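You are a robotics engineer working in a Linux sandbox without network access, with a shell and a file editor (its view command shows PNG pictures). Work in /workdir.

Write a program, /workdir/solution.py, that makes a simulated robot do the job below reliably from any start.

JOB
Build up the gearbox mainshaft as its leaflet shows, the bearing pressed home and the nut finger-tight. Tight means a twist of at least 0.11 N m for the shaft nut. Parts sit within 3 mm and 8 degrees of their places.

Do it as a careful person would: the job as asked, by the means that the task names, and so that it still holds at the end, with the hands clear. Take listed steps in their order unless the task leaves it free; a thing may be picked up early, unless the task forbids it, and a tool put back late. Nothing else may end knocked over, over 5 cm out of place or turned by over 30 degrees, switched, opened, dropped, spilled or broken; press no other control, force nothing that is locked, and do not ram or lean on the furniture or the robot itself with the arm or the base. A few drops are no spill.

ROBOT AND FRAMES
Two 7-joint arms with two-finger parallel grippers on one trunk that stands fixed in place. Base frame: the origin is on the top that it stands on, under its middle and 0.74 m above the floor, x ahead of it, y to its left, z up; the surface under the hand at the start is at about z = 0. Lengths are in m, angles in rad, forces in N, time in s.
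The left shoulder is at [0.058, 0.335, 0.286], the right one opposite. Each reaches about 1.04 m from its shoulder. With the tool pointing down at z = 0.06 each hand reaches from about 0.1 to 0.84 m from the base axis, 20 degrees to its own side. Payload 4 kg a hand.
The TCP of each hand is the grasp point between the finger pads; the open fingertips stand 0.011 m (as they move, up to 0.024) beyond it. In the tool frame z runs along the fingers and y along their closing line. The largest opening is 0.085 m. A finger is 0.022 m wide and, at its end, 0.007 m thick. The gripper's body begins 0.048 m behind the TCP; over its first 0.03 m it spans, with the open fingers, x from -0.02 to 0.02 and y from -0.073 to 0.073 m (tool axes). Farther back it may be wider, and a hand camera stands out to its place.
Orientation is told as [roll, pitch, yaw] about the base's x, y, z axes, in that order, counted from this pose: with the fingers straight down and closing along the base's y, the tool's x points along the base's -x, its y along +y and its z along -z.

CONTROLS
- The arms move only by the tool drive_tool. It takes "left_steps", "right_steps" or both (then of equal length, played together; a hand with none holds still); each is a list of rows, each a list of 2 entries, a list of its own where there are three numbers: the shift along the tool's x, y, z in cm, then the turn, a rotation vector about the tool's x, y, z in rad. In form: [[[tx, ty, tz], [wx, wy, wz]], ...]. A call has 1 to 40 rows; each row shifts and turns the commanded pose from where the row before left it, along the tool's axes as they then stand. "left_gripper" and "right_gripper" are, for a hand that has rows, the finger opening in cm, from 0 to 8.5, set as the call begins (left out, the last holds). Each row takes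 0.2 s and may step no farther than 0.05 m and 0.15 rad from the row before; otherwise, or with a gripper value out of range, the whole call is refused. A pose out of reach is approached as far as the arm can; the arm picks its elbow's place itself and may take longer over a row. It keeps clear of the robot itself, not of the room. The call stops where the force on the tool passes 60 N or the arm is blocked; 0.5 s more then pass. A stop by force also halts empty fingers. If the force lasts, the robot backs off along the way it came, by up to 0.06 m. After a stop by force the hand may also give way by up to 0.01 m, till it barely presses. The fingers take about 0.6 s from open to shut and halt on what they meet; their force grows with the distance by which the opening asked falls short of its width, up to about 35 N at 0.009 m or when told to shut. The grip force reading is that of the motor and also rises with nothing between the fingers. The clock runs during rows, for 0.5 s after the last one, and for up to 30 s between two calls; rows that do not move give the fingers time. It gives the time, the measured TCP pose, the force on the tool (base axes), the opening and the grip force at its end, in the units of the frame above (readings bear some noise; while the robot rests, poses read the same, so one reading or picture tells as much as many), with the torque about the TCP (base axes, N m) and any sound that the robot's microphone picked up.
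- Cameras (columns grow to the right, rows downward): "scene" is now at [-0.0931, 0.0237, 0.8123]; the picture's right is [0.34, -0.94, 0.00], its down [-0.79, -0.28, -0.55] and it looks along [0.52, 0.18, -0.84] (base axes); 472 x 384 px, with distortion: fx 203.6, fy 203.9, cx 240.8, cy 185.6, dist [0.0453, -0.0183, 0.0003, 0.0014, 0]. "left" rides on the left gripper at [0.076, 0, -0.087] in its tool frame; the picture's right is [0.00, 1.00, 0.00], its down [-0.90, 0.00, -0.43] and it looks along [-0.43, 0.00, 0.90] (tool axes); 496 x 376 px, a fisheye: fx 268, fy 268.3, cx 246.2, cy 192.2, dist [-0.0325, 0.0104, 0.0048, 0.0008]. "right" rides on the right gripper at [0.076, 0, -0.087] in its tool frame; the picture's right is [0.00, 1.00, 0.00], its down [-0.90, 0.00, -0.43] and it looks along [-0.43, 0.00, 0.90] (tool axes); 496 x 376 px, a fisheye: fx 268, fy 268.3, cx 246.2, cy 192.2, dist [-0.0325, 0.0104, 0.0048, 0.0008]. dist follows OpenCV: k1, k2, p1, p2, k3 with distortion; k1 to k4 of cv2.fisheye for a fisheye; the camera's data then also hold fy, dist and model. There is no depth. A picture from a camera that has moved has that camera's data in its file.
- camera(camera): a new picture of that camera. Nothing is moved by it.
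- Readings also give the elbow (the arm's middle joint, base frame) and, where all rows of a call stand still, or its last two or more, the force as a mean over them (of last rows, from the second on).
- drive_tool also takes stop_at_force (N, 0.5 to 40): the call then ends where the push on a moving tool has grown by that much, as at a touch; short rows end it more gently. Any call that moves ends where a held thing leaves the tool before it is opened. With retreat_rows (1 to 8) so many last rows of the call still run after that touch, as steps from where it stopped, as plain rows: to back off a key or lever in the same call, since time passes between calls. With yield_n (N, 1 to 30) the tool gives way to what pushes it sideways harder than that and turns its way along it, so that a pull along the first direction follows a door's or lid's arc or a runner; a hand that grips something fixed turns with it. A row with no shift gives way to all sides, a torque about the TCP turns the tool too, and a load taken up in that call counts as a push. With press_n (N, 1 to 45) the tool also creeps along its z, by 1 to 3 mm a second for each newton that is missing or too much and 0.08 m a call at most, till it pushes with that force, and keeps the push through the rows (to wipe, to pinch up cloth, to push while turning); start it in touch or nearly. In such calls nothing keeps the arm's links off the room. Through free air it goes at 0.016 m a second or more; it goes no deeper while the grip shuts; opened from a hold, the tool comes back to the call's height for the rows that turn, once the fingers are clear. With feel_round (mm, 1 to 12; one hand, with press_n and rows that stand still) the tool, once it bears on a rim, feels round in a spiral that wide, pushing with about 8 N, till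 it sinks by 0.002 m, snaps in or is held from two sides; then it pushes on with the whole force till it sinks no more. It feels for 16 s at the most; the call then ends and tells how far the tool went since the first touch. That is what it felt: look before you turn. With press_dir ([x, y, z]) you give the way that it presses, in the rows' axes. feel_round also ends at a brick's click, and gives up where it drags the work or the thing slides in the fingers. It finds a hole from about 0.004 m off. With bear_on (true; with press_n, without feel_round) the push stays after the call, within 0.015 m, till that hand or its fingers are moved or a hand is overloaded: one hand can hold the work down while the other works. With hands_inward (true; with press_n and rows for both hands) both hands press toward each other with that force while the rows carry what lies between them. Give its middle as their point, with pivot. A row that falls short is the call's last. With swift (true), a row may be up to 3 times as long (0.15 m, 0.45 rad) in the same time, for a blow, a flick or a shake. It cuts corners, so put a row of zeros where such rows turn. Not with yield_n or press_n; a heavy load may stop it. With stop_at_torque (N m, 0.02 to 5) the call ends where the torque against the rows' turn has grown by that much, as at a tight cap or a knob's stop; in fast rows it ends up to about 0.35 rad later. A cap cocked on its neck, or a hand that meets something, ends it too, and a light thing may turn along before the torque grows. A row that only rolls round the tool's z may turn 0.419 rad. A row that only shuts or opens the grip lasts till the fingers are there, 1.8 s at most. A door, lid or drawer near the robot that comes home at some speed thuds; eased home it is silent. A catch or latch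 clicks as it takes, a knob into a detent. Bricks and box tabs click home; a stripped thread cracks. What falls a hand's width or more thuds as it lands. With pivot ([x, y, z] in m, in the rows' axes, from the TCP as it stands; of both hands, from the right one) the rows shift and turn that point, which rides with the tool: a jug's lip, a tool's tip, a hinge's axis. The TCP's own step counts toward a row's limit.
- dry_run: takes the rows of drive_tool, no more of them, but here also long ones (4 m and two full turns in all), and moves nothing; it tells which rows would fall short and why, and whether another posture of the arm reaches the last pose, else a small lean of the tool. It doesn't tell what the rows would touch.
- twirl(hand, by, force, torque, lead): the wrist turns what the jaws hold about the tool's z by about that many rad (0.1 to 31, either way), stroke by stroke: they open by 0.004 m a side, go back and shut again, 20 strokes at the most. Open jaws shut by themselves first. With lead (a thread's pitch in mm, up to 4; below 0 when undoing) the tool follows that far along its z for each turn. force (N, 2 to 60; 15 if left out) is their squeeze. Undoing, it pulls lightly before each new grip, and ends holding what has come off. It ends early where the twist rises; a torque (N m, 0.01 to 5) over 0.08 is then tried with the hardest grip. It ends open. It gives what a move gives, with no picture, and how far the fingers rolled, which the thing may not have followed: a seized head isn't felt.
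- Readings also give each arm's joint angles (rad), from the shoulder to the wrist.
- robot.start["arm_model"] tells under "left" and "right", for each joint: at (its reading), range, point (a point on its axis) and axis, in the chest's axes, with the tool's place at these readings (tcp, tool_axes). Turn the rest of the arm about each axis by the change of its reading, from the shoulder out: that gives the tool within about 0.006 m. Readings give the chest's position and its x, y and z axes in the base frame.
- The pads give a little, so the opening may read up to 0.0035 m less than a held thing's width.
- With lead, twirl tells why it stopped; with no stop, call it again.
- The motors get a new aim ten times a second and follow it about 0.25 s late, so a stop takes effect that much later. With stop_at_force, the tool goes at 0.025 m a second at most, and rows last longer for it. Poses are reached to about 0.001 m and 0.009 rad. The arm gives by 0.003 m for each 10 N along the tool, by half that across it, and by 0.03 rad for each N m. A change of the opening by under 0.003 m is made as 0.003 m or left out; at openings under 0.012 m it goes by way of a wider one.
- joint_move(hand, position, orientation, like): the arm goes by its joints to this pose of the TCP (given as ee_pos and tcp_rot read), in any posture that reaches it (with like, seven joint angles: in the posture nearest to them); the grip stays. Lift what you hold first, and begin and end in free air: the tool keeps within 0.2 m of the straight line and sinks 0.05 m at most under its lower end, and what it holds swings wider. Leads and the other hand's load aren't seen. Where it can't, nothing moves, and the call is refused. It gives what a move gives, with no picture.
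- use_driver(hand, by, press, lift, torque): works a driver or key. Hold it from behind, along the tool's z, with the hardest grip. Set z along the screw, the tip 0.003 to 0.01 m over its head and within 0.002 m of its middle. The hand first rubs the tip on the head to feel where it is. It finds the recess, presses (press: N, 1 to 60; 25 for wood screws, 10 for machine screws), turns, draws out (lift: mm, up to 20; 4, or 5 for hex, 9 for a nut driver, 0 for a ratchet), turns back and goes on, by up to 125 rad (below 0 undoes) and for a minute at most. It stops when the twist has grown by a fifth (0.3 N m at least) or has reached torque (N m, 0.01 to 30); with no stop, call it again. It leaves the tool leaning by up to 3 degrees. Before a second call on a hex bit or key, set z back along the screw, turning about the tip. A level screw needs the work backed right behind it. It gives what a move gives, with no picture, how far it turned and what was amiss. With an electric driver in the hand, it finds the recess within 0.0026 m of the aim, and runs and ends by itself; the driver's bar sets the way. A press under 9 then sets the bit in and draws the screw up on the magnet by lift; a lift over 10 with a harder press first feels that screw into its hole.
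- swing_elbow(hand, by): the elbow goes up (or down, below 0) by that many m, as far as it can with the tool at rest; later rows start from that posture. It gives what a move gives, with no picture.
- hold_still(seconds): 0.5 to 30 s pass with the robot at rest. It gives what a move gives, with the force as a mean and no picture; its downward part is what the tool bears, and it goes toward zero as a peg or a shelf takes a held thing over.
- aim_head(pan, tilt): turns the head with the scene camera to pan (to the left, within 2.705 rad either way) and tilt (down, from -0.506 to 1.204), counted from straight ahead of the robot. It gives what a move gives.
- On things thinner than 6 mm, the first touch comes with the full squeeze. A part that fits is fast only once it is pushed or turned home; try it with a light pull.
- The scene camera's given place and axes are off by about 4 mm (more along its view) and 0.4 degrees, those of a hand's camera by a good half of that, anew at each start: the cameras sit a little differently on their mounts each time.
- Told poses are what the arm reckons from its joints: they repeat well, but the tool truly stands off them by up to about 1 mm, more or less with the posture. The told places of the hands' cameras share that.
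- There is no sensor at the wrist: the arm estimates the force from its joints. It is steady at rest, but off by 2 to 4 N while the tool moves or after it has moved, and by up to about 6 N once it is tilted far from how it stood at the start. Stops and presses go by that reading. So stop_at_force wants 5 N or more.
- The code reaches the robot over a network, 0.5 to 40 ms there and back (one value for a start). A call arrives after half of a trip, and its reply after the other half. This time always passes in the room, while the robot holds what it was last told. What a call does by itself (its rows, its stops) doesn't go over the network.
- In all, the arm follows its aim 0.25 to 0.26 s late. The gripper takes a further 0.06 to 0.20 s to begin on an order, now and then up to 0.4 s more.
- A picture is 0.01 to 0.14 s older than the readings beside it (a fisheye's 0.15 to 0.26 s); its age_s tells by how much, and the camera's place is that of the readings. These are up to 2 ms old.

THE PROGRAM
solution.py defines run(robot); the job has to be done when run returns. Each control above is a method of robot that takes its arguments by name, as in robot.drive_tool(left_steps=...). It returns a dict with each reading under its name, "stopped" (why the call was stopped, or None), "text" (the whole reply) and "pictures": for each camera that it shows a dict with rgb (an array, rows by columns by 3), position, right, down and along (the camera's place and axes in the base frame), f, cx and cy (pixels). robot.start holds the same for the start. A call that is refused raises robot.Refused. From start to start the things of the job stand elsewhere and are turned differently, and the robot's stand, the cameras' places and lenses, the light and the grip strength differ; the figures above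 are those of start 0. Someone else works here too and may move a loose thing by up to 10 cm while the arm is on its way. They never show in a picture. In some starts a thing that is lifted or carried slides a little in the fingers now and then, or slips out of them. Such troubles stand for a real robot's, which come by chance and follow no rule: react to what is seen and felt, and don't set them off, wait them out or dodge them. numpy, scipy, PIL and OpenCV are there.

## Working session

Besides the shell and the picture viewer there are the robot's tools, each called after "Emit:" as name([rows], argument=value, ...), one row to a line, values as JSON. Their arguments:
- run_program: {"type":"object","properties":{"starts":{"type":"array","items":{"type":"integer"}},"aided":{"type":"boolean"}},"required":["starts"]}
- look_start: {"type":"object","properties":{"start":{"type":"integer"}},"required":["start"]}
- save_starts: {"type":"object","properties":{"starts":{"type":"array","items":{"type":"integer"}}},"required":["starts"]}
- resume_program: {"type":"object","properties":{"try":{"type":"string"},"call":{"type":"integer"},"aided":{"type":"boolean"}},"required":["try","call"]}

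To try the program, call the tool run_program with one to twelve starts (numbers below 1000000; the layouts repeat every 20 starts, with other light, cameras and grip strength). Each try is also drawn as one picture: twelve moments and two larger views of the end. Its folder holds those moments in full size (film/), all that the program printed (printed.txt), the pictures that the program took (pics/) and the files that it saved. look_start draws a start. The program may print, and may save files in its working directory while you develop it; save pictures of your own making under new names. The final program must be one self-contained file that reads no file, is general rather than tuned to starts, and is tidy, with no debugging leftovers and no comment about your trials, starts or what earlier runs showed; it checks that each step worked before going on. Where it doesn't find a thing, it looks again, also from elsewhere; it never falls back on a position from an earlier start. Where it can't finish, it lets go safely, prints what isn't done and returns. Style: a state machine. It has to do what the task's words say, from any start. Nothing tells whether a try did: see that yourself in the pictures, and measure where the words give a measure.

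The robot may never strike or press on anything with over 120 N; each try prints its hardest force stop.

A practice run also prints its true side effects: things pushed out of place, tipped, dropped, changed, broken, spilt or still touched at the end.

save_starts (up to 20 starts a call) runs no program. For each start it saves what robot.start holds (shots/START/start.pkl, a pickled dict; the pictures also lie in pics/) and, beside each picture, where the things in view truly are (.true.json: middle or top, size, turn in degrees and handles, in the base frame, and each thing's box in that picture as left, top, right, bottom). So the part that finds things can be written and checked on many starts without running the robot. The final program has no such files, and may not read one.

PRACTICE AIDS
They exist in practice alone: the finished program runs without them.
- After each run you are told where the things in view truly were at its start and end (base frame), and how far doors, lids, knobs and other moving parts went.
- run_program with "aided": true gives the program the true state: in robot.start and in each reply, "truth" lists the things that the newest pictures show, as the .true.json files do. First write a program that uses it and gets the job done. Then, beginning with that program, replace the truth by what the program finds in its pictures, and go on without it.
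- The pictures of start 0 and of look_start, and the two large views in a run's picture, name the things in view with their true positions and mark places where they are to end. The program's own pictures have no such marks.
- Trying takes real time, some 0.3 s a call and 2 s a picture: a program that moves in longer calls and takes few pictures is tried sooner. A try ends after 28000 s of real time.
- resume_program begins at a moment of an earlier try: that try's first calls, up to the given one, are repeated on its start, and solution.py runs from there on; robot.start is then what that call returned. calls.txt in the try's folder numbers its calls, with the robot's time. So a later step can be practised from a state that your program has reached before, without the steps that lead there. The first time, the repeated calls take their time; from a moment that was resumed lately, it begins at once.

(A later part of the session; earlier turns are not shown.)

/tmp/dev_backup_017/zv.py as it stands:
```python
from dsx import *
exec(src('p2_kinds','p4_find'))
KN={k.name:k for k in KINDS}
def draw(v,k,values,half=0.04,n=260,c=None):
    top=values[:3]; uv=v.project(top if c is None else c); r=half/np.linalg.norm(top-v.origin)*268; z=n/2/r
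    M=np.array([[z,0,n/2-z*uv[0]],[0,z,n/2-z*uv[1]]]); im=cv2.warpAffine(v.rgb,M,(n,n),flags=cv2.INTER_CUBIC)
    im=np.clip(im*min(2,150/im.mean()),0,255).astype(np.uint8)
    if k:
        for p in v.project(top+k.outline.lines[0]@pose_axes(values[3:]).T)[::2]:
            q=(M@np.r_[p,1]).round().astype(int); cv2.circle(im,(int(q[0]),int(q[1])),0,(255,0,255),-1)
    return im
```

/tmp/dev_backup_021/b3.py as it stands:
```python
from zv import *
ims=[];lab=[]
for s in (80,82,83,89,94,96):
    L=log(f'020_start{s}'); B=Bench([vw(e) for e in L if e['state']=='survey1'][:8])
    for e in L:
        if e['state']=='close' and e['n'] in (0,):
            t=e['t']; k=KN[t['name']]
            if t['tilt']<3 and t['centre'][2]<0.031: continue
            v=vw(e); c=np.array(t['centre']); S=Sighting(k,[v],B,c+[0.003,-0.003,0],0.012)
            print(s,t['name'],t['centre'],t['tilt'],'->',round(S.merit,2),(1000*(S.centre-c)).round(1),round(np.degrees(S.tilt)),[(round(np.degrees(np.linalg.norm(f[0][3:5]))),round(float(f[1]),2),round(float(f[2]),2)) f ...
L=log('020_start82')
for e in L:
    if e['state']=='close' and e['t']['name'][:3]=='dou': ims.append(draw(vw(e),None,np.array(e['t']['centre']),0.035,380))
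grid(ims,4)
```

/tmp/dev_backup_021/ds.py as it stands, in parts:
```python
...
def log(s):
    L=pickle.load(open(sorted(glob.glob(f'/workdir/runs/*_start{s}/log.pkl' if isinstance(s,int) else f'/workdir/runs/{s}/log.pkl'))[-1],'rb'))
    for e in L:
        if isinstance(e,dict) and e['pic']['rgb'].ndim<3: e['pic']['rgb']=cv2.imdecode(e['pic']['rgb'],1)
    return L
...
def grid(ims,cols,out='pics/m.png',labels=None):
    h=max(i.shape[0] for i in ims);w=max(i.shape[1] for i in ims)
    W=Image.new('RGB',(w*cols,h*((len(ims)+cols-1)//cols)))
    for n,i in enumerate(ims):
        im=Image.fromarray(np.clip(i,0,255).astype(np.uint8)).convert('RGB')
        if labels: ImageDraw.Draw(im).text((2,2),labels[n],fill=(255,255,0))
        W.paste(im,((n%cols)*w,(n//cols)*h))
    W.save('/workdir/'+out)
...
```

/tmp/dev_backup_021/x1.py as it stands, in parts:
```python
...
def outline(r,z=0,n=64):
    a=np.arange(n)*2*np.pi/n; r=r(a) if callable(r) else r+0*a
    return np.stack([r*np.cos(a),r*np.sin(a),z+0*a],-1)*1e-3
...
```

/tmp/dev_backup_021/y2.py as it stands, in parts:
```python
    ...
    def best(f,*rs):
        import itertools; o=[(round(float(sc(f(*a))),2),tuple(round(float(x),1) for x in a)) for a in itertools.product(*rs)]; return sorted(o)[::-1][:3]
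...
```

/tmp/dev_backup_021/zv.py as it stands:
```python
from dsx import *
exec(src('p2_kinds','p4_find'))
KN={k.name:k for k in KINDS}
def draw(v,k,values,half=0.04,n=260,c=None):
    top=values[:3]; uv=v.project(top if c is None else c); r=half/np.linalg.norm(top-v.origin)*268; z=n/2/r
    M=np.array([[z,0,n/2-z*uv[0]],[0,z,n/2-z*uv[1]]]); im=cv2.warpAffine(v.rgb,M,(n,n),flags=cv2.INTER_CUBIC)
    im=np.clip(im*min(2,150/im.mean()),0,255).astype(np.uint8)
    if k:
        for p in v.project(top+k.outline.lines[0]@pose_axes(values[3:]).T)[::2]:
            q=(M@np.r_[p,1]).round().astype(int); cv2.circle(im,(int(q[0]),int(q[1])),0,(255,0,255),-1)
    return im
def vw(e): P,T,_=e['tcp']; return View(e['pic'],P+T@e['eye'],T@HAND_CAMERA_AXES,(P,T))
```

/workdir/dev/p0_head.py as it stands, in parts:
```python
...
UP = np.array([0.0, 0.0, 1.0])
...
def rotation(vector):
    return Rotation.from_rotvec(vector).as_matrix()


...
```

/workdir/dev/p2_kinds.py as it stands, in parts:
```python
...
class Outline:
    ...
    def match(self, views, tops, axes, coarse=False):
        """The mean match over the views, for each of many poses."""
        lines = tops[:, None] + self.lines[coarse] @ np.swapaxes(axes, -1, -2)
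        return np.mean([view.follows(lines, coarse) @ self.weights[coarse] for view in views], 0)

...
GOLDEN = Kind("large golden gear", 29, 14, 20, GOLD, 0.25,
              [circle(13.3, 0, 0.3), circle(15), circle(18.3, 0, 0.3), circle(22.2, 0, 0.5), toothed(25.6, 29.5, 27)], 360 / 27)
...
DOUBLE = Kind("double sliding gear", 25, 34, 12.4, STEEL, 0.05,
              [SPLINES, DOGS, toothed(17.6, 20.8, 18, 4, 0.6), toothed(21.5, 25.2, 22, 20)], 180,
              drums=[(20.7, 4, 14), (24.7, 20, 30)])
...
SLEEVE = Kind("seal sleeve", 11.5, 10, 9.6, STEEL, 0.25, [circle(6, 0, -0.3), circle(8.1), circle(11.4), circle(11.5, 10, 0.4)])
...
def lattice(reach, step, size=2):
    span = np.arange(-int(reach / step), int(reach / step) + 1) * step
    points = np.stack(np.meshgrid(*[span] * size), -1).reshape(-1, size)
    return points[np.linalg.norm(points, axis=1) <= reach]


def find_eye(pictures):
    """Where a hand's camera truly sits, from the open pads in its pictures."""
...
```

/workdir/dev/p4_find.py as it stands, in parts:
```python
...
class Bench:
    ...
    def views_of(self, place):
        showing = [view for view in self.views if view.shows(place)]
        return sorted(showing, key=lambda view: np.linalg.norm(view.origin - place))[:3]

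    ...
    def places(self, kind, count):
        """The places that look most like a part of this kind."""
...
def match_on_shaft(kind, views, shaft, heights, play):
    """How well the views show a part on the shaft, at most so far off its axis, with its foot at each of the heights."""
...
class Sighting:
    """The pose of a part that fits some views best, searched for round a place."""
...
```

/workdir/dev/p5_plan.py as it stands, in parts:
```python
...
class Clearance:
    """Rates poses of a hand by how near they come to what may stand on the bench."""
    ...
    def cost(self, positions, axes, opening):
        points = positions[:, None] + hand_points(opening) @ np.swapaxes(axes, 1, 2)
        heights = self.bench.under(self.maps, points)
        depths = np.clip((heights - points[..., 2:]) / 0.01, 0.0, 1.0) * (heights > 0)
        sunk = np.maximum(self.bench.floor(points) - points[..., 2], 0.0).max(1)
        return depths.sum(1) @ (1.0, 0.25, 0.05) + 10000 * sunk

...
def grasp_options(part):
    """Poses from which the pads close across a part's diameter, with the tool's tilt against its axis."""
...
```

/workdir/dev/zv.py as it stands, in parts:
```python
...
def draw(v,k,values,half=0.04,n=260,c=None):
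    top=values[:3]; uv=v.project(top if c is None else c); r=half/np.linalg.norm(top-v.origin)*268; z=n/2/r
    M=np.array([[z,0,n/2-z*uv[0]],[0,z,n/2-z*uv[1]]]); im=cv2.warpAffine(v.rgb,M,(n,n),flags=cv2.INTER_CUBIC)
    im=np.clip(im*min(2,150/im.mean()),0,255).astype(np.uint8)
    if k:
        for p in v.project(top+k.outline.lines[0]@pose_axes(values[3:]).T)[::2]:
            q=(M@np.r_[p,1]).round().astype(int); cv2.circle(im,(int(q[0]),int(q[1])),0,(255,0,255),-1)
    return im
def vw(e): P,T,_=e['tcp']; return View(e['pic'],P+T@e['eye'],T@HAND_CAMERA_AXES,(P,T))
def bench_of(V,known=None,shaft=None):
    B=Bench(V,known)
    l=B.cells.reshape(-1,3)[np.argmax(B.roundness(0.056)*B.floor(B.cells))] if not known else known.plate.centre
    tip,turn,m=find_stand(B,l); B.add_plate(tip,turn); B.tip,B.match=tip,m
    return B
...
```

Emit:
run_program(starts=[121,124,130,131,132,133,135,137], aided=true)

```text
start 121: the simulator could not run this start; take another

start 124: the simulator could not run this start; take another

start 130: the program ran to its end; ended at 1518 s after 777 calls; force stops 1, the hardest at 74 N; side effects: none; picture: runs/023_start130/film.png
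truly, at the start (base frame, m): thrust collar middle [0.46, 0.485, 0.022], turned -90.0 degrees; bronze bush middle [0.298, 0.341, 0.02], turned -78.0 degrees; large golden gear middle [0.346, 0.403, 0.019], turned -6.0 degrees; thrust collar middle [0.418, 0.423, 0.015], turned -89.0 degrees; double sliding gear middle [0.518, 0.445, 0.02], turned -96.0 degrees; thrust collar middle [0.375, 0.055, 0.015], turned -64.0 degrees; bronze bush middle [0.432, 0.349, 0.02], turned -37.0 degrees; black gear middle [0.521, -0.055, 0.007], turned 5.0 degrees; small splined gear middle [0.527, 0.106, 0.007], turned 10.0 degrees; thrust collar middle [0.46, 0.015, 0.022], turned -90.0 degrees; seal sleeve middle [0.14, 0.315, 0.005], turned 4.0 degrees; ball bearing middle [0.527, 0.284, 0.006], turned -104.0 degrees; shaft nut middle [0.349, 0.113, 0.018], turned -55.0 degrees; burnt armature middle [0.44, -0.104, 0.06], turned -90.0 degrees; spark plug middle [0.487, 0.592, 0.048], turned -90.0 degrees; new armature middle [0.44, -0.176, 0.06], turned -90.0 degrees
truly, at the end (base frame, m): thrust collar middle [0.365, 0.25, 0.157], turned -165.0 degrees; large golden gear middle [0.365, 0.251, 0.071], turned -10.0 degrees; thrust collar middle [0.365, 0.251, 0.082], turned -167.0 degrees; double sliding gear middle [0.365, 0.25, 0.102], turned -91.0 degrees; black gear middle [0.365, 0.249, 0.132], turned -45.0 degrees; small splined gear middle [0.365, 0.25, 0.147], turned 90.0 degrees; seal sleeve middle [0.365, 0.25, 0.178], turned -25.0 degrees; ball bearing middle [0.365, 0.25, 0.167], turned -14.0 degrees; shaft nut middle [0.365, 0.25, 0.188], turned -60.0 degrees; starter case middle [0.355, -0.335, 0.071], turned -90.0 degrees; new armature middle [0.44, -0.176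, 0.06], turned -90.0 degrees; starter motor leaflet middle [0.659, -0.335, 0.133], turned -90.0 degrees; cam carrier middle [0.355, 0.69, 0.009], turned -90.0 degrees; burnt armature middle [0.44, -0.104, 0.06], turned -90.0 degrees; brush plate middle [0.295, -0.205, 0.006], turned -90.0 degrees; blue inlet camshaft middle [0.452, 1.035, 0.034], turned -90.0 degrees
bronze bush: is not as it was seen
bronze bush: has been moved
thrust collar: slipped out of the fingers
thrust collar: something else lies there
seal sleeve: something else lies there
seal sleeve: has been moved
seal sleeve: something else lies there
seal sleeve: has been moved
seal sleeve: has been moved
seal sleeve: is not as it was seen
seal sleeve: no way to look at it
The mainshaft is built up.

start 131: the program ran to its end; ended at 1260 s after 645 calls; force stops 0; side effects: none; picture: runs/023_start131/film.png
truly, at the start (base frame, m): thrust collar middle [0.317, 0.472, 0.015], turned -99.0 degrees; bronze bush middle [0.145, 0.19, 0.008], turned 67.0 degrees; large golden gear middle [0.305, 0.559, 0.013], turned -84.0 degrees; thrust collar middle [0.41, 0.423, 0.022], turned -90.0 degrees; double sliding gear middle [0.268, 0.095, 0.029], turned -12.0 degrees; thrust collar middle [0.361, 0.029, 0.015], turned -84.0 degrees; bronze bush middle [0.28, 0.031, 0.02], turned 52.0 degrees; black gear middle [0.411, 0.15, 0.019], turned -103.0 degrees; small splined gear middle [0.211, 0.224, 0.019], turned 71.0 degrees; thrust collar middle [0.41, 0.016, 0.022], turned -88.0 degrees; seal sleeve middle [0.283, 0.366, 0.017], turned 114.0 degrees; ball bearing middle [0.36, 0.365, 0.018], turned 94.0 degrees; shaft nut middle [0.086, 0.247, 0.006], turned -144.0 degrees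; spark plug middle [0.437, 0.592, 0.048], turned -90.0 degrees; burnt armature middle [0.39, -0.104, 0.06], turned -90.0 degrees; carrier nut middle [0.36, 0.58, 0.006], turned -90.0 degrees
truly, at the end (base frame, m): large golden gear middle [0.316, 0.25, 0.071], turned -52.0 degrees; thrust collar middle [0.315, 0.25, 0.082], turned -85.0 degrees; double sliding gear middle [0.315, 0.25, 0.102], turned -30.0 degrees; black gear middle [0.316, 0.249, 0.132], turned 135.0 degrees; small splined gear middle [0.315, 0.25, 0.147], turned 30.0 degrees; thrust collar middle [0.315, 0.25, 0.157], turned -164.0 degrees; seal sleeve middle [0.315, 0.25, 0.178], turned 165.0 degrees; ball bearing middle [0.315, 0.25, 0.167], turned -43.0 degrees; shaft nut middle [0.315, 0.25, 0.188], turned 61.0 degrees; starter motor leaflet middle [0.609, -0.335, 0.133], turned -90.0 degrees; starter case middle [0.305, -0.335, 0.071], turned -90.0 degrees; new armature middle [0.39, -0.176, 0.06], turned -90.0 degrees; cam carrier middle [0.305, 0.69, 0.009], turned -90.0 degrees; burnt armature middle [0.39, -0.104, 0.06], turned -90.0 degrees; blue inlet camshaft middle [0.402, 1.035, 0.034], turned -90.0 degrees; cam carrier middle [0.305, 0.638, 0.009], turned -90.0 degrees
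thrust collar: the grip is not as wide as the part
thrust collar: has been moved
thrust collar: something else lies there
thrust collar: has been moved
The mainshaft is built up.

start 132: the simulator could not run this start; take another

start 133: the simulator could not run this start; take another

start 135: the simulator could not run this start; take another

start 137: the simulator could not run this start; take another
```

```bash
cd /workdir/runs; ls -d 023*; for d in 023*; do echo $d $(ls $d | tr '\n' ' '); tail -n 2 $d/debug.txt 2>/dev/null | cut -c1-200; done; free -m; dmesg 2>/dev/null | tail -5; cat /sys/fs/cgroup/memory.events 2>/dev/null; cat /sys/fs/cgroup/memory.peak 2>/dev/null; df -h /workdir /tmp | cat; ps aux --sort=-rss | head -8 | cut -c1-200
```

```text
023_start121
023_start124
023_start130
023_start131
023_start132
023_start133
023_start135
023_start137
023_start121 debug.txt dry.txt pics printed.txt solution.py
     candidates [(0.35, 1.0), (-0.2, 1.0), (-0.21, 1.0), (-0.16, 0.7), (-0.29, 0.9)]
[4 double sliding gear] inspect t=376 real=2395 pic=50
023_start124 debug.txt dry.txt pics printed.txt solution.py
     look merit 0.52 [0.306 0.419 0.02 ] tilt 0 err [-0.7  1.7 -1.9] true tilt 15
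[1 bronze bush] approach t=465 real=2333 pic=43
023_start130 calls.txt debug.txt dry.txt film film.png log.pkl pics printed.txt solution.py
[12 shaft nut] next_step t=1512 real=3303 pic=157
[13 shaft nut] finish t=1512 real=3303 pic=157
023_start131 calls.txt debug.txt dry.txt film film.png log.pkl pics printed.txt solution.py
[12 shaft nut] next_step t=1254 real=3112 pic=114
[13 shaft nut] finish t=1254 real=3112 pic=114
023_start132 debug.txt dry.txt pics printed.txt solution.py
[5 thrust collar] choose t=366 real=2382 pic=41
[5 thrust collar] inspect t=366 real=2382 pic=41
023_start133 debug.txt dry.txt pics printed.txt solution.py
     candidates [(0.09, 1.0), (-0.01, 1.0), (-0.02, 1.0), (-0.07, 1.0), (-0.05, 0.8)]
[4 double sliding gear] inspect t=355 real=457 pic=49
023_start135 debug.txt dry.txt pics printed.txt solution.py
[4 double sliding gear] choose t=334 real=2338 pic=49
[4 double sliding gear] inspect t=334 real=2338 pic=49
023_start137 debug.txt dry.txt pics printed.txt solution.py
     hand 0.47 change [-0.4  0.1  0.3] [-0.3  0. ] true-new [ 0.   0.4 -0.2] tilt 0
[6 bronze bush] thread t=395 real=2368 pic=46
               total        used        free      shared  buff/cache   available
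Mem:            3984         368        3542          13         301        3616
Swap:              0           0           0
Filesystem      Size  Used Avail Use% Mounted on
/dev/vda        252G  5.6G   76G   7% /
/dev/vda        252G  5.6G   76G   7% /
USER       PID %CPU %MEM    VSZ   RSS TTY      STAT START   TIME COMMAND
root         1  0.6  0.3  67204 14804 ?        S<Ll 01:26   2:06 /process_api --firecracker-init --addr 0.0.0.0:2024 --max-ws-buffer-size 32768 --block-local-connections --log-vsock-port 5002 --contro
agent    29390  0.0  0.1   7112  4216 ?        R    07:01   0:00 ps aux --sort=-rss
agent    29338  0.0  0.0   6172  3432 ?        S    07:01   0:00 bash /dev/fd/3
agent      447  0.0  0.0   6172  3424 ?        Ss   01:26   0:00 bash /dev/fd/3
agent    29392  0.0  0.0   7696  3360 ?        S    07:01   0:00 cut -c1-200
agent    29391  0.0  0.0   7696  3296 ?        S    07:01   0:00 head -8
```

```bash
cd /workdir/runs; grep -v SLID 023_start130/debug.txt | awk '/^\[11 /,/^\[12 /' | cut -c1-220 | head -120
```

```text
[11 seal sleeve] choose t=965 real=2799 pic=106
     candidates [0.32, 0.29, 0.2, 0.16, 0.12]
[11 seal sleeve] inspect t=965 real=2802 pic=106
     grasp left [0.349 0.113 0.037] heading -1.05 tilt 0.0 lean 0.0 cost 2.3
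     look merit 0.26 [0.349 0.11  0.021] tilt 31 err [ 208.7 -205.    16.5] true tilt 0
     SETBACK something else lies there
[11 seal sleeve] survey t=973 real=2807 pic=107
     stand [0.367 0.251 0.196] 0.013 0.543 [0.356 0.251 0.   ] [0.27  0.139]
[11 seal sleeve] choose t=1005 real=2833 pic=115
     candidates [(0.22, 1.0), (0.16, 1.0), (0.08, 1.0), (0.03, 1.0), (-0.0, 1.0)]
[11 seal sleeve] inspect t=1005 real=2837 pic=115
     grasp right [ 0.386 -0.392  0.031] heading -1.42 tilt -1.0 lean 0.53 cost 124.3
     look merit -0.29 [ 0.39  -0.396  0.013] tilt 83 err [ 250.2 -710.7    7.9] true tilt 0
     SETBACK has been moved
[11 seal sleeve] survey t=1018 real=2844 pic=116
     stand [0.366 0.252 0.196] -0.002 0.583 [0.355 0.251 0.   ] [0.27 0.14]
[11 seal sleeve] choose t=1049 real=2869 pic=124
     candidates [(0.22, 1.0), (-0.02, 1.0), (-0.03, 1.0), (-0.05, 1.0), (-0.12, 1.0)]
[11 seal sleeve] inspect t=1049 real=2872 pic=124
     grasp left [0.456 0.468 0.04 ] heading -1.89 tilt 1.0 lean 0.57 cost 15.9
     look merit 0.1 [0.458 0.486 0.024] tilt 91 err [318.  170.7  18.8] true tilt 0
     SETBACK something else lies there
[11 seal sleeve] choose t=1062 real=2878 pic=125
[11 seal sleeve] inspect t=1062 real=2878 pic=125
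     grasp left [0.4 1.  0. ] heading -3.13 tilt -0.4 lean 0.69 cost 134.5
     tried 2
     look merit -0.18 [0.4 1.  0. ] tilt 90 err [240.  649.1   7.2] true tilt 0
     SETBACK has been moved
[11 seal sleeve] survey t=1070 real=2885 pic=126
     ! [0.522 0.57  0.362]  ['left hand out of reach, approached as far as the arm can: row 16 (row 16: joint 1 at its end (1 is at the shoulder); short by 0.01 m and 0.017 rad)']
     unwind left [0.522 0.57  0.362] [-3.061, -0.81, -1.527, 1.127, -0.991, 1.85, 0.454]
     unwound [0.28  0.848 0.38 ] [-1.126, 0.651, 0.129, 0.698, -0.08, 1.794, 0.049] None
     stand [0.366 0.25  0.196] -0.019 0.509 [0.356 0.249 0.   ] [0.139 0.269]
[11 seal sleeve] choose t=1107 real=2911 pic=134
     candidates [(-0.03, 1.0), (0.16, 1.0), (-0.05, 1.0), (-0.08, 1.0), (-0.1, 1.0)]
[11 seal sleeve] inspect t=1107 real=2916 pic=134
     grasp left [ 0.719 -0.041  0.03 ] heading -0.78 tilt -1.0 lean 0.61 cost 90.4
     look merit -0.5 [ 0.733 -0.05   0.012] tilt 90 err [ 592.6 -365.3    7.2] true tilt 0
     SETBACK has been moved
[11 seal sleeve] survey t=1126 real=2925 pic=135
     stand [0.366 0.252 0.196] 0.006 0.591 [0.356 0.251 0.   ] [0.139 0.27 ]
[11 seal sleeve] choose t=1160 real=2950 pic=143
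     candidates [(0.2, 1.0), (-0.1, 1.0), 0.27, (0.02, 0.5), (0.02, 0.5)]
[11 seal sleeve] inspect t=1160 real=2956 pic=143
     grasp left [0.464 0.47  0.041] heading -1.42 tilt 1.0 lean 0.57 cost 7.8
     look merit 0.14 [0.46  0.482 0.024] tilt 86 err [319.8 166.9  19.2] true tilt 0
[11 seal sleeve] approach t=1179 real=2963 pic=144
     grasp left [0.455 0.466 0.042] heading 1.27 tilt -1.0 lean 0.5 cost 10.2
     hover merit 0.09 [0.46  0.482 0.024] tilt 90 err [320.  167.4  18.6] true tilt 0
     SETBACK is not as it was seen
[11 seal sleeve] choose t=1184 real=2967 pic=145
[11 seal sleeve] inspect t=1184 real=2967 pic=145
     grasp left [0.766 0.739 0.029] heading -1.63 tilt 1.0 lean 0.62 cost 279.2
     ! [0.732 0.707 0.259] stopped in row 21 (left hand): the force on the tool passed its limit at 74 N (the readings are from after the stop); the commanded pose is now the measured one []
     SETBACK no way to look at it
[11 seal sleeve] choose t=1190 real=2969 pic=145
[11 seal sleeve] inspect t=1190 real=2969 pic=145
     tried 18
     grasp left [0.15  0.296 0.019] heading -1.97 tilt 1.0 lean 0.94 cost 210.2
     look merit 0.45 [0.139 0.315 0.004] tilt 0 err [-0.5  0.4 -0.8] true tilt 0
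[11 seal sleeve] approach t=1206 real=2988 pic=146
     grasp left [0.147 0.315 0.026] heading 0.0 tilt -0.6 lean 0.6 cost 7.8
     hover merit 0.53 [0.14  0.316 0.005] tilt 0 err [-0.5  0.5 -0.3] true tilt 0
     grasp left [0.147 0.316 0.027] heading 0.0 tilt -0.6 lean 0.6 cost 7.7
[11 seal sleeve] take t=1212 real=2993 pic=147
     closed 0.023 off [ 0.53   0.168 -0.183] hold [ 2.5  0.  18.7] -0.594
[11 seal sleeve] set_down t=1223 real=2998 pic=147
     set down [0.324 0.38  0.012]
[11 seal sleeve] inspect t=1235 real=3005 pic=147
     grasp left [0.324 0.38  0.037] heading 0.0 tilt 0.0 lean 0.0 cost 1.8
     look merit 0.67 [0.325 0.38  0.018] tilt 0 err [-0.2  0.2  0.6] true tilt 0
[11 seal sleeve] approach t=1241 real=3009 pic=148
     grasp left [0.325 0.38  0.038] heading -0.52 tilt 0.0 lean 0.0 cost 1.8
     hover merit 0.62 [0.325 0.38  0.017] tilt 0 err [-0.2  0.3 -0.4] true tilt 0
     grasp left [0.325 0.38  0.037] heading -0.52 tilt 0.0 lean 0.0 cost 1.8
[11 seal sleeve] take t=1244 real=3013 pic=149
     closed 0.023 off [-0.9 -0.7  0.5] hold [ 0.5 -0.  15.6] 0.0
[11 seal sleeve] aim t=1255 real=3018 pic=149
     tip [ 0.065 -0.594  0.007] 0.47
     hand 0.67 change [-0.4 -0.  -0.6] [0.1 0. ] true-new [ 0.3 -0.1  0.1] tilt 0
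[11 seal sleeve] thread t=1260 real=3023 pic=151
     foot at 172.6 of 173.0 nudge [0. 0. 0.] 0.0
[11 seal sleeve] release t=1266 real=3029 pic=151
[11 seal sleeve] check t=1268 real=3031 pic=151
     seat 0.32@+1 0.09@+4 TRUE foot 0.173 OK [0.365, 0.25, 0.178] 0
[11 seal sleeve] next_step t=1270 real=3033 pic=152
[12 shaft nut] choose t=1270 real=3033 pic=152
```

```bash
cd /workdir/runs; grep -v SLID 023_start131/debug.txt | grep -B14 -A6 SETBACK | cut -c1-200 | head -90
```

```text
     seat 0.13@+2 0.06@+67 TRUE foot 0.085 OK [0.315, 0.25, 0.102] 0
     seat 0.11@+0 0.05@+67 TRUE foot 0.085 OK [0.315, 0.25, 0.102] 0
     seat 0.12@+0 0.05@+67 TRUE foot 0.085 OK [0.315, 0.25, 0.102] 0
[4 double sliding gear] next_step t=283 real=374 pic=37
[5 thrust collar] choose t=283 real=374 pic=37
[5 thrust collar] inspect t=283 real=374 pic=37
     grasp left [0.361 0.029 0.038] heading -0.52 tilt 0.0 lean 0.0 cost 3.9
     look merit 0.66 [0.36  0.029 0.016] tilt 0 err [-0.9  0.4  1.1] true tilt 0
[5 thrust collar] approach t=317 real=389 pic=38
     grasp left [0.36  0.029 0.038] heading 0.0 tilt 0.0 lean 0.0 cost 4.1
     hover merit 0.68 [0.36  0.029 0.014] tilt 0 err [-0.7  0.3 -0.8] true tilt 0
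     grasp left [0.36  0.029 0.036] heading 0.0 tilt 0.0 lean 0.0 cost 4.3
[5 thrust collar] take t=320 real=393 pic=39
     closed 0.0
     SETBACK the grip is not as wide as the part
[5 thrust collar] inspect t=329 real=397 pic=39
     grasp left [0.36  0.029 0.036] heading -0.52 tilt 0.0 lean 0.0 cost 3.9
     look merit -0.85 [0.367 0.027 0.016] tilt 0 err [-43.1  10.6  -5.5] true tilt 0
     SETBACK has been moved
[5 thrust collar] survey t=333 real=403 pic=40
     ! [0.523 0.567 0.363]  ['left hand out of reach, approached as far as the arm can: row 17 (row 17: joint 1 at its end (1 is at the shoulder); short by 0.007 m and 0.017 rad)']
     unwind left [0.523 0.567 0.363] [-3.061, -0.838, -1.478, 1.114, -1.026, 1.892, 0.421]
     unwound [0.279 0.85  0.38 ] [-1.133, 0.658, 0.119, 0.686, -0.073, 1.798, 0.037] None
     stand [0.316 0.252 0.196] -0.014 0.543 [0.305 0.25  0.   ] [0.14  0.269]
[5 thrust collar] choose t=397 real=2344 pic=48
--
     closed 0.036 off [ 0.511 -0.331 -0.51 ] hold [ 0.  -0.   9.3] 0.002
[8 small splined gear] aim t=677 real=2568 pic=69
     tip [-1.3 -0.4  0. ] 0.45
     hand 0.71 change [ 0.1  0.1 -0.4] [ 0.6 -0.1] true-new [ 1.1 -0.4 -0.2] tilt 0
[8 small splined gear] thread t=682 real=2575 pic=71
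     foot at 140.0 of 140.0 nudge [0. 0. 0.] 0.0
[8 small splined gear] release t=691 real=2584 pic=71
[8 small splined gear] check t=692 real=2586 pic=71
     seat 0.39@-2 0.14@+58 TRUE foot 0.14 OK [0.315, 0.25, 0.147] 0
[8 small splined gear] next_step t=695 real=2589 pic=72
[9 thrust collar] choose t=695 real=2589 pic=72
[9 thrust collar] inspect t=695 real=2589 pic=72
     grasp left [0.408 0.422 0.038] heading 0.52 tilt 0.0 lean 0.0 cost 3.2
     look merit 0.18 [0.409 0.426 0.024] tilt 40 err [ 94.7 175.9 -37.1] true tilt 0
     SETBACK something else lies there
[9 thrust collar] survey t=699 real=2593 pic=73
     stand [0.314 0.25  0.196] -0.001 0.462 [0.305 0.249 0.   ] [0.14  0.269]
[9 thrust collar] choose t=729 real=2617 pic=81
     candidates [(0.12, 1.0), 0.46, (-0.08, 1.0), (0.16, 0.4), (0.1, 0.6)]
[9 thrust collar] inspect t=729 real=2620 pic=81
     tried 2
     grasp left [0.4 0.9 0. ] heading -1.53 tilt -0.6 lean 0.27 cost 145.0
     tried 1
     look merit -0.19 [0.4 1.  0. ] tilt 58 err [ 96.7 714.9 -44.4] true tilt 0
     SETBACK has been moved
[9 thrust collar] survey t=746 real=2629 pic=82
     ! [0.424 0.881 0.267]  ['left hand out of reach, approached as far as the arm can: row 3 (row 3: joint 4, 6 at its end (1 is at the shoulder); short by 0.023 m and 0.035 rad)']
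     ! [0.423 0.882 0.288]  ['left hand out of reach, approached as far as the arm can: row 2 (row 2: joint 4, 6 at its end (1 is at the shoulder); short by 0.011 m and 0.14 rad)']
     stand [0.315 0.246 0.196] -0.008 0.605 [0.306 0.249 0.   ] [0.139 0.269]
[9 thrust collar] choose t=785 real=2654 pic=90
     candidates [0.59, (0.1, 1.0), (0.09, 1.0), (0.01, 1.0), (-0.06, 1.0)]
```

```bash
cd /workdir/dev; export OMP_NUM_THREADS=1 OPENBLAS_NUM_THREADS=1; cat dsx.py ds.py | head -60; cat > /tmp/v1.py <<'EOF'
from zv import *
L=log('023_start131'); L2=log('023_start130')
ims=[vw(L[72]).rgb, vw(L2[124]).rgb, vw(L2[106]).rgb, vw(L2[145]).rgb]
cv2.imwrite('/workdir/pics/m.png',np.vstack([np.hstack(ims[:2]),np.hstack(ims[2:])]).astype(np.uint8)[...,::-1])
EOF
PYTHONPATH=. python3 /tmp/v1.py
```

```text
from ds import *
from functools import cached_property
exec(src('p0_head','p1_view'))
MA=np.array([[0,1,0],[-0.9026,0,-0.4305],[-0.4305,0,0.9026]]).T
CAL=pickle.load(open('/workdir/dev/cal.pkl','rb'))
def view(e,s):
    P,T,_=e['tcp']; return View(e['pic'],P+T@(HAND_CAMERA+CAL[s,e['cam']]),T@MA,(P,T))
import pickle,glob,numpy as np,cv2,os
from PIL import Image,ImageDraw
np.set_printoptions(precision=4,suppress=True,linewidth=200)
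def src(*names):
    return '\n'.join(open(f'/workdir/dev/{n}.py').read() for n in names)
def log(s):
    L=pickle.load(open(sorted(glob.glob(f'/workdir/runs/*_start{s}/log.pkl' if isinstance(s,int) else f'/workdir/runs/{s}/log.pkl'))[-1],'rb'))
    for e in L:
        if isinstance(e,dict) and e['pic']['rgb'].ndim<3: e['pic']['rgb']=cv2.imdecode(e['pic']['rgb'],1)
    return L
NAMES=['thrust collar','bronze bush','large golden gear','double sliding gear','black gear','small splined gear','ball bearing','seal sleeve','shaft nut']
def fresh(e):
    t=e['tag'][1]; c=[u for u in e['truth'] if u['name']==t['name'] and np.linalg.norm(np.array(u['centre'])-t['centre'])<0.003]
    return c[0] if c else None
def grid(ims,cols,out='pics/m.png',labels=None):
    h=max(i.shape[0] for i in ims);w=max(i.shape[1] for i in ims)
    W=Image.new('RGB',(w*cols,h*((len(ims)+cols-1)//cols)))
    for n,i in enumerate(ims):
        im=Image.fromarray(np.clip(i,0,255).astype(np.uint8)).convert('RGB')
        if labels: ImageDraw.Draw(im).text((2,2),labels[n],fill=(255,255,0))
        W.paste(im,((n%cols)*w,(n//cols)*h))
    W.save('/workdir/'+out)
def rect(v,c,half,n,yaw=0,img=None):
    a=np.linspace(-half,half,n); ex=np.array([np.cos(yaw),np.sin(yaw),0]); ey=np.array([np.sin(yaw),-np.cos(yaw),0])
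    uv=v.project(np.array(c)+a[None,:,None]*ex+a[:,None,None]*ey).astype(np.float32)
    return cv2.remap(v.rgb if img is None else img,uv[...,0],uv[...,1],cv2.INTER_CUBIC)Traceback (most recent call last):
  File "/tmp/v1.py", line 1, in <module>
    from zv import *
  File "/workdir/dev/zv.py", line 1, in <module>
    from dsx import *
  File "/workdir/dev/dsx.py", line 1, in <module>
    from ds import *
  File "/workdir/dev/ds.py", line 1, in <module>
    import pickle,glob,numpy as np,cv2,os
ModuleNotFoundError: No module named 'cv2'
```

View /workdir/pics/m.png

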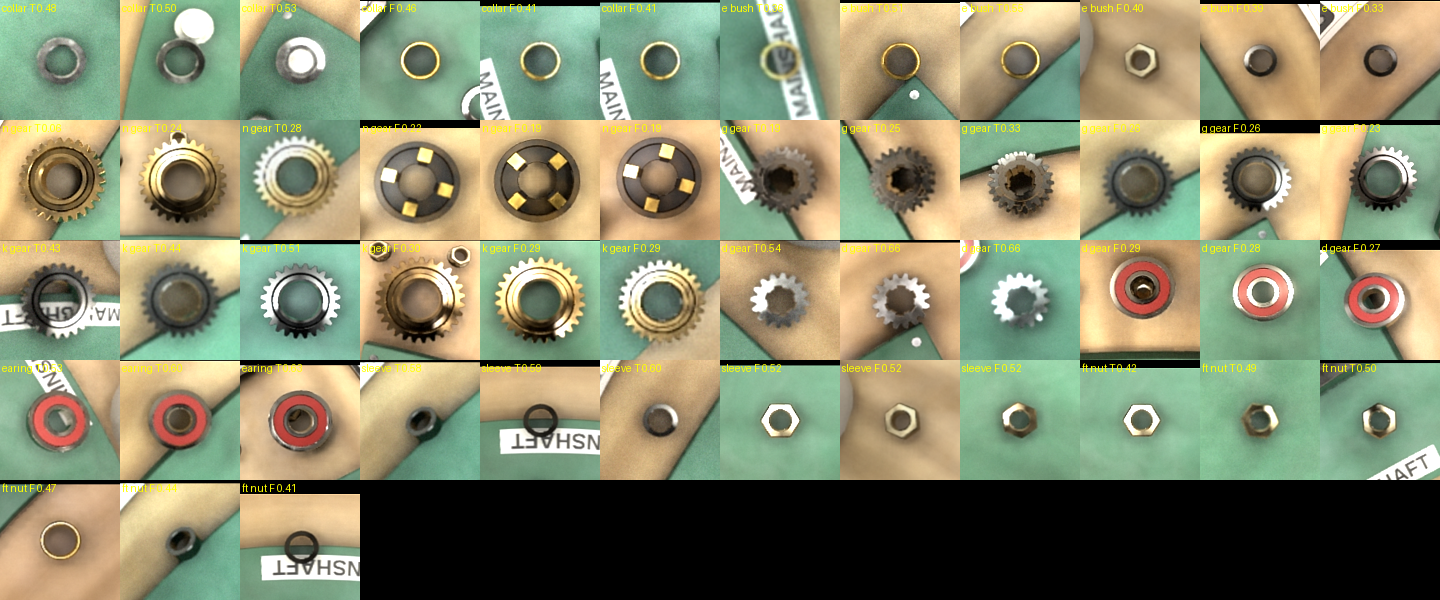

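```bash
cd /workdir/dev; export OMP_NUM_THREADS=1 OPENBLAS_NUM_THREADS=1; cp /tmp/v1.py w1.py; python3 w1.py
```

```text
(no output)
```

View /workdir/pics/m.png

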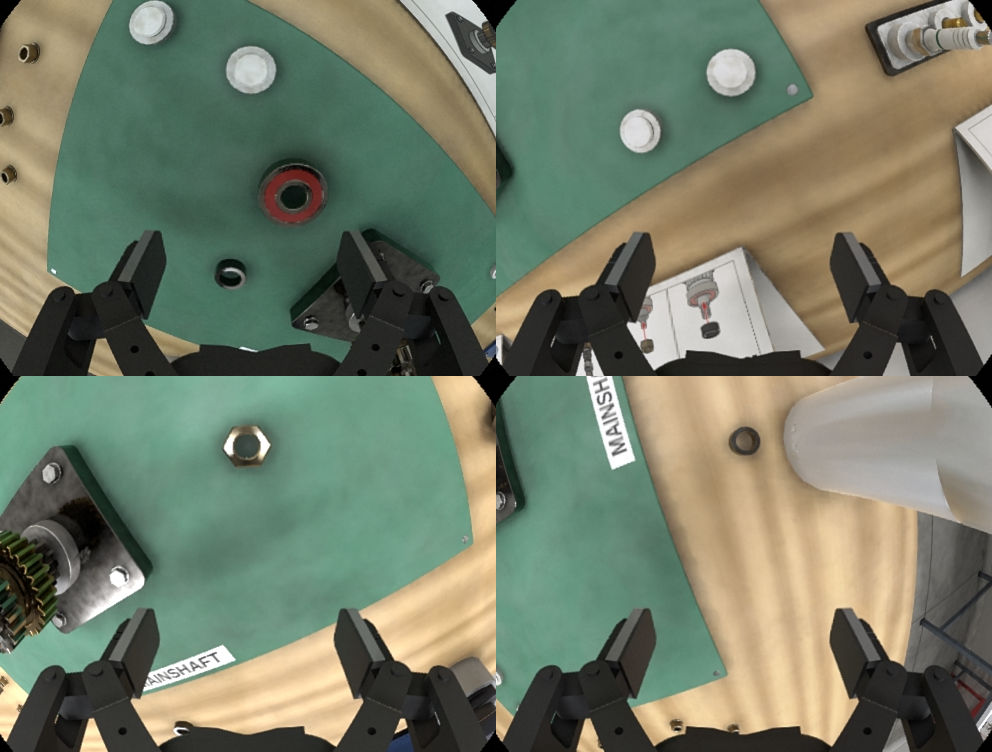

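```bash
cd /workdir/dev; cat b3.py; ls ../runs | tr '\n' ' '; ls ../runs/*/log.pkl | wc -l
```

```text
from zv import *
import time
from multiprocessing import Pool
cv2.setNumThreads(1)
def job(s):
    out=[]
    L=log(f'020_start{s}'); B0=bench_of([vw(e) for e in L if e['state']=='survey0'][:8]); B=bench_of([vw(e) for e in L if e['state']=='survey1'][:8],B0)
    out.append(f'{s} stand {B0.match:.2f} {B.match:.2f} {(B.tip-B0.tip)*1000}')
    for e in L:
        if e['state']=='close' and e['n'] in (0,):
            t=e['t']; k=KN[t['name']]
            if t['tilt']<3 and t['centre'][2]<0.031: continue
            v=vw(e); c=np.array(t['centre']); S=Sighting(k,[v],B,c+[0.003,-0.003,0],0.012)
            t0=time.time(); P=[p for p in B.places(k,18) if np.linalg.norm((p-B.tip)[:2])>0.035 and B.views_of(p)]; C=[Sighting(k,B.views_of(p),B,p,0.008) for p in P]
            C=sorted(C,key=lambda q:-q.merit-0.4*q.novelty); r=[(i,round(float(q.merit),2),round(float(q.novelty),2),round(1000*np.linalg.norm(q.centre-c)),round(np.degrees(q.tilt))) for i,q in enumerate(C) if np.linalg.norm((q.centre-c)[:2])<0.02]
            out.append(f"  {t['name'][-9:]} z{c[2]} t{t['tilt']} -> {S.merit:.2f} {(1000*(S.centre-c)).round(1)} t{np.degrees(S.tilt):.0f} | survey {r[:2]} {time.time()-t0:.0f}s")
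    return '\n'.join(out)
with Pool(2) as P: print('\n'.join(P.map(job,(80,82,83,89,94,96))))
002_start1 003_start3 004_start3 005_start3 006_start0 007_start0 008_start2 009_start2 010_start2 011_start20 011_start21 011_start22 011_start23 012_start41 012_start43 013_start40 013_start44 013_start45 013_start46 013_start47 013_start48 013_start49 013_start50 013_start51 014_start42 014_start52 014_start53 014_start54 014_start55 014_start56 014_start57 014_start58 014_start59 015_start1 016_start2 017_start2 018_start60 018_start61 018_start63 018_start64 018_start65 018_start66 018_start67 018_start68 019_start80 019_start82 019_start83 019_start89 019_start94 019_start96 020_start80 020_start82 020_start83 020_start89 020_start94 020_start96 021_start2 022_start101 022_start104 022_start106 022_start110 022_start111 022_start112 022_start113 022_start115 022_start116 022_start117 022_start118 022_start119 023_start121 023_start124 023_start130 023_start131 023_start132 023_start133 023_start135 023_start137 67
```

```bash
cd /workdir/dev; export OMP_NUM_THREADS=1 OPENBLAS_NUM_THREADS=1; cat > w2.py <<'EOF'
from zv import *
import tracemalloc,time,resource
exec(src('p5_plan'))
cv2.setNumThreads(1)
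L=[e for e in log('023_start130') if e['state']=='survey'][:16]
tracemalloc.start()
def rep(n): c,p=tracemalloc.get_traced_memory(); print(n,c>>20,p>>20,round(time.time()-t0,1),resource.getrusage(0).ru_maxrss>>10); tracemalloc.reset_peak()
t0=time.time(); rep('start')
V=[vw(e) for e in L[:8]]; B=bench_of(V); rep('bench')
P=B.places(SLEEVE,18); rep('places'); P=B.places(GOLDEN,18); rep('places')
S=[Sighting(GOLDEN,B.views_of(p),B,p,0.008) for p in P[:5]]; rep('sight'); print([round(s.merit,3) for s in S])
find_eye([e['pic'] for e in L[:3]]); rep('eye')
C=Clearance(B,B.tip); rep('cl')
O=grasp_options(S[0]); C.cost(np.array([o[0] for o in O]),np.array([o[1] for o in O]),0.05); rep('cost')
match_on_shaft(DOUBLE,V[:3],B.tip,np.arange(0.083,0.2,0.001),0.003); rep('shaft')
EOF
python3 w2.py
```

```text
start 0 0 0.0 173
bench 81 122 3.8 240
places 138 205 4.7 334
places 138 272 6.0 464
sight 138 140 7.8 464
[np.float64(0.469), np.float64(0.137), np.float64(0.008), np.float64(0.088), np.float64(0.02)]
eye 138 225 7.9 464
cl 141 158 8.0 464
cost 142 163 8.1 464
shaft 142 202 31.1 464
```

```bash
cd /workdir/dev; export OMP_NUM_THREADS=1 OPENBLAS_NUM_THREADS=1; cat > w1.py <<'EOF'
from zv import *
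ims=[]
for d in ('023_start131','023_start130','019_start80','019_start82','018_start60'):
    L=log(d); E=[e for e in L if e['step']==4 and e['state'] in('check','inspect')]
    for e in ([e for e in E if e['state']=='inspect'][-1],[e for e in E if e['state']=='check'][0]):
        t=[t for t in e['truth'] if t['name']==DOUBLE.name][0]; v=vw(e); top=np.array(t['centre'])+UP*0.017
        turns=np.arange(0,np.pi,0.02); best=max(((DOUBLE.outline.match([v],np.tile(top+np.r_[s,0],(len(turns),1)),rotation(turns[:,None]*UP)),s) for s in lattice(0.002,0.0005)),key=lambda x:x[0].max())
        val=np.r_[top+np.r_[best[1],0],0,0,turns[best[0].argmax()]]; print(d,e['state'],best[0].max().round(2),best[1])
        ims+=[draw(v,None,val,0.04,300,top-UP*0.017),draw(v,DOUBLE,val,0.04,300,top-UP*0.017)]
grid(ims,4)
EOF
python3 w1.py
```

```text
023_start131 inspect 0.33 [0.    0.002]
023_start131 check 0.13 [-0.001  0.   ]
023_start130 inspect 0.42 [0. 0.]
023_start130 check 0.2 [-0.0005 -0.0005]
019_start80 inspect 0.43 [ 0.001  -0.0005]
019_start80 check 0.16 [0.0015 0.    ]
019_start82 inspect 0.46 [0.0005 0.0005]
019_start82 check 0.17 [-0.001   0.0005]
018_start60 inspect 0.44 [0.     0.0005]
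018_start60 check 0.18 [0.    0.001]
```

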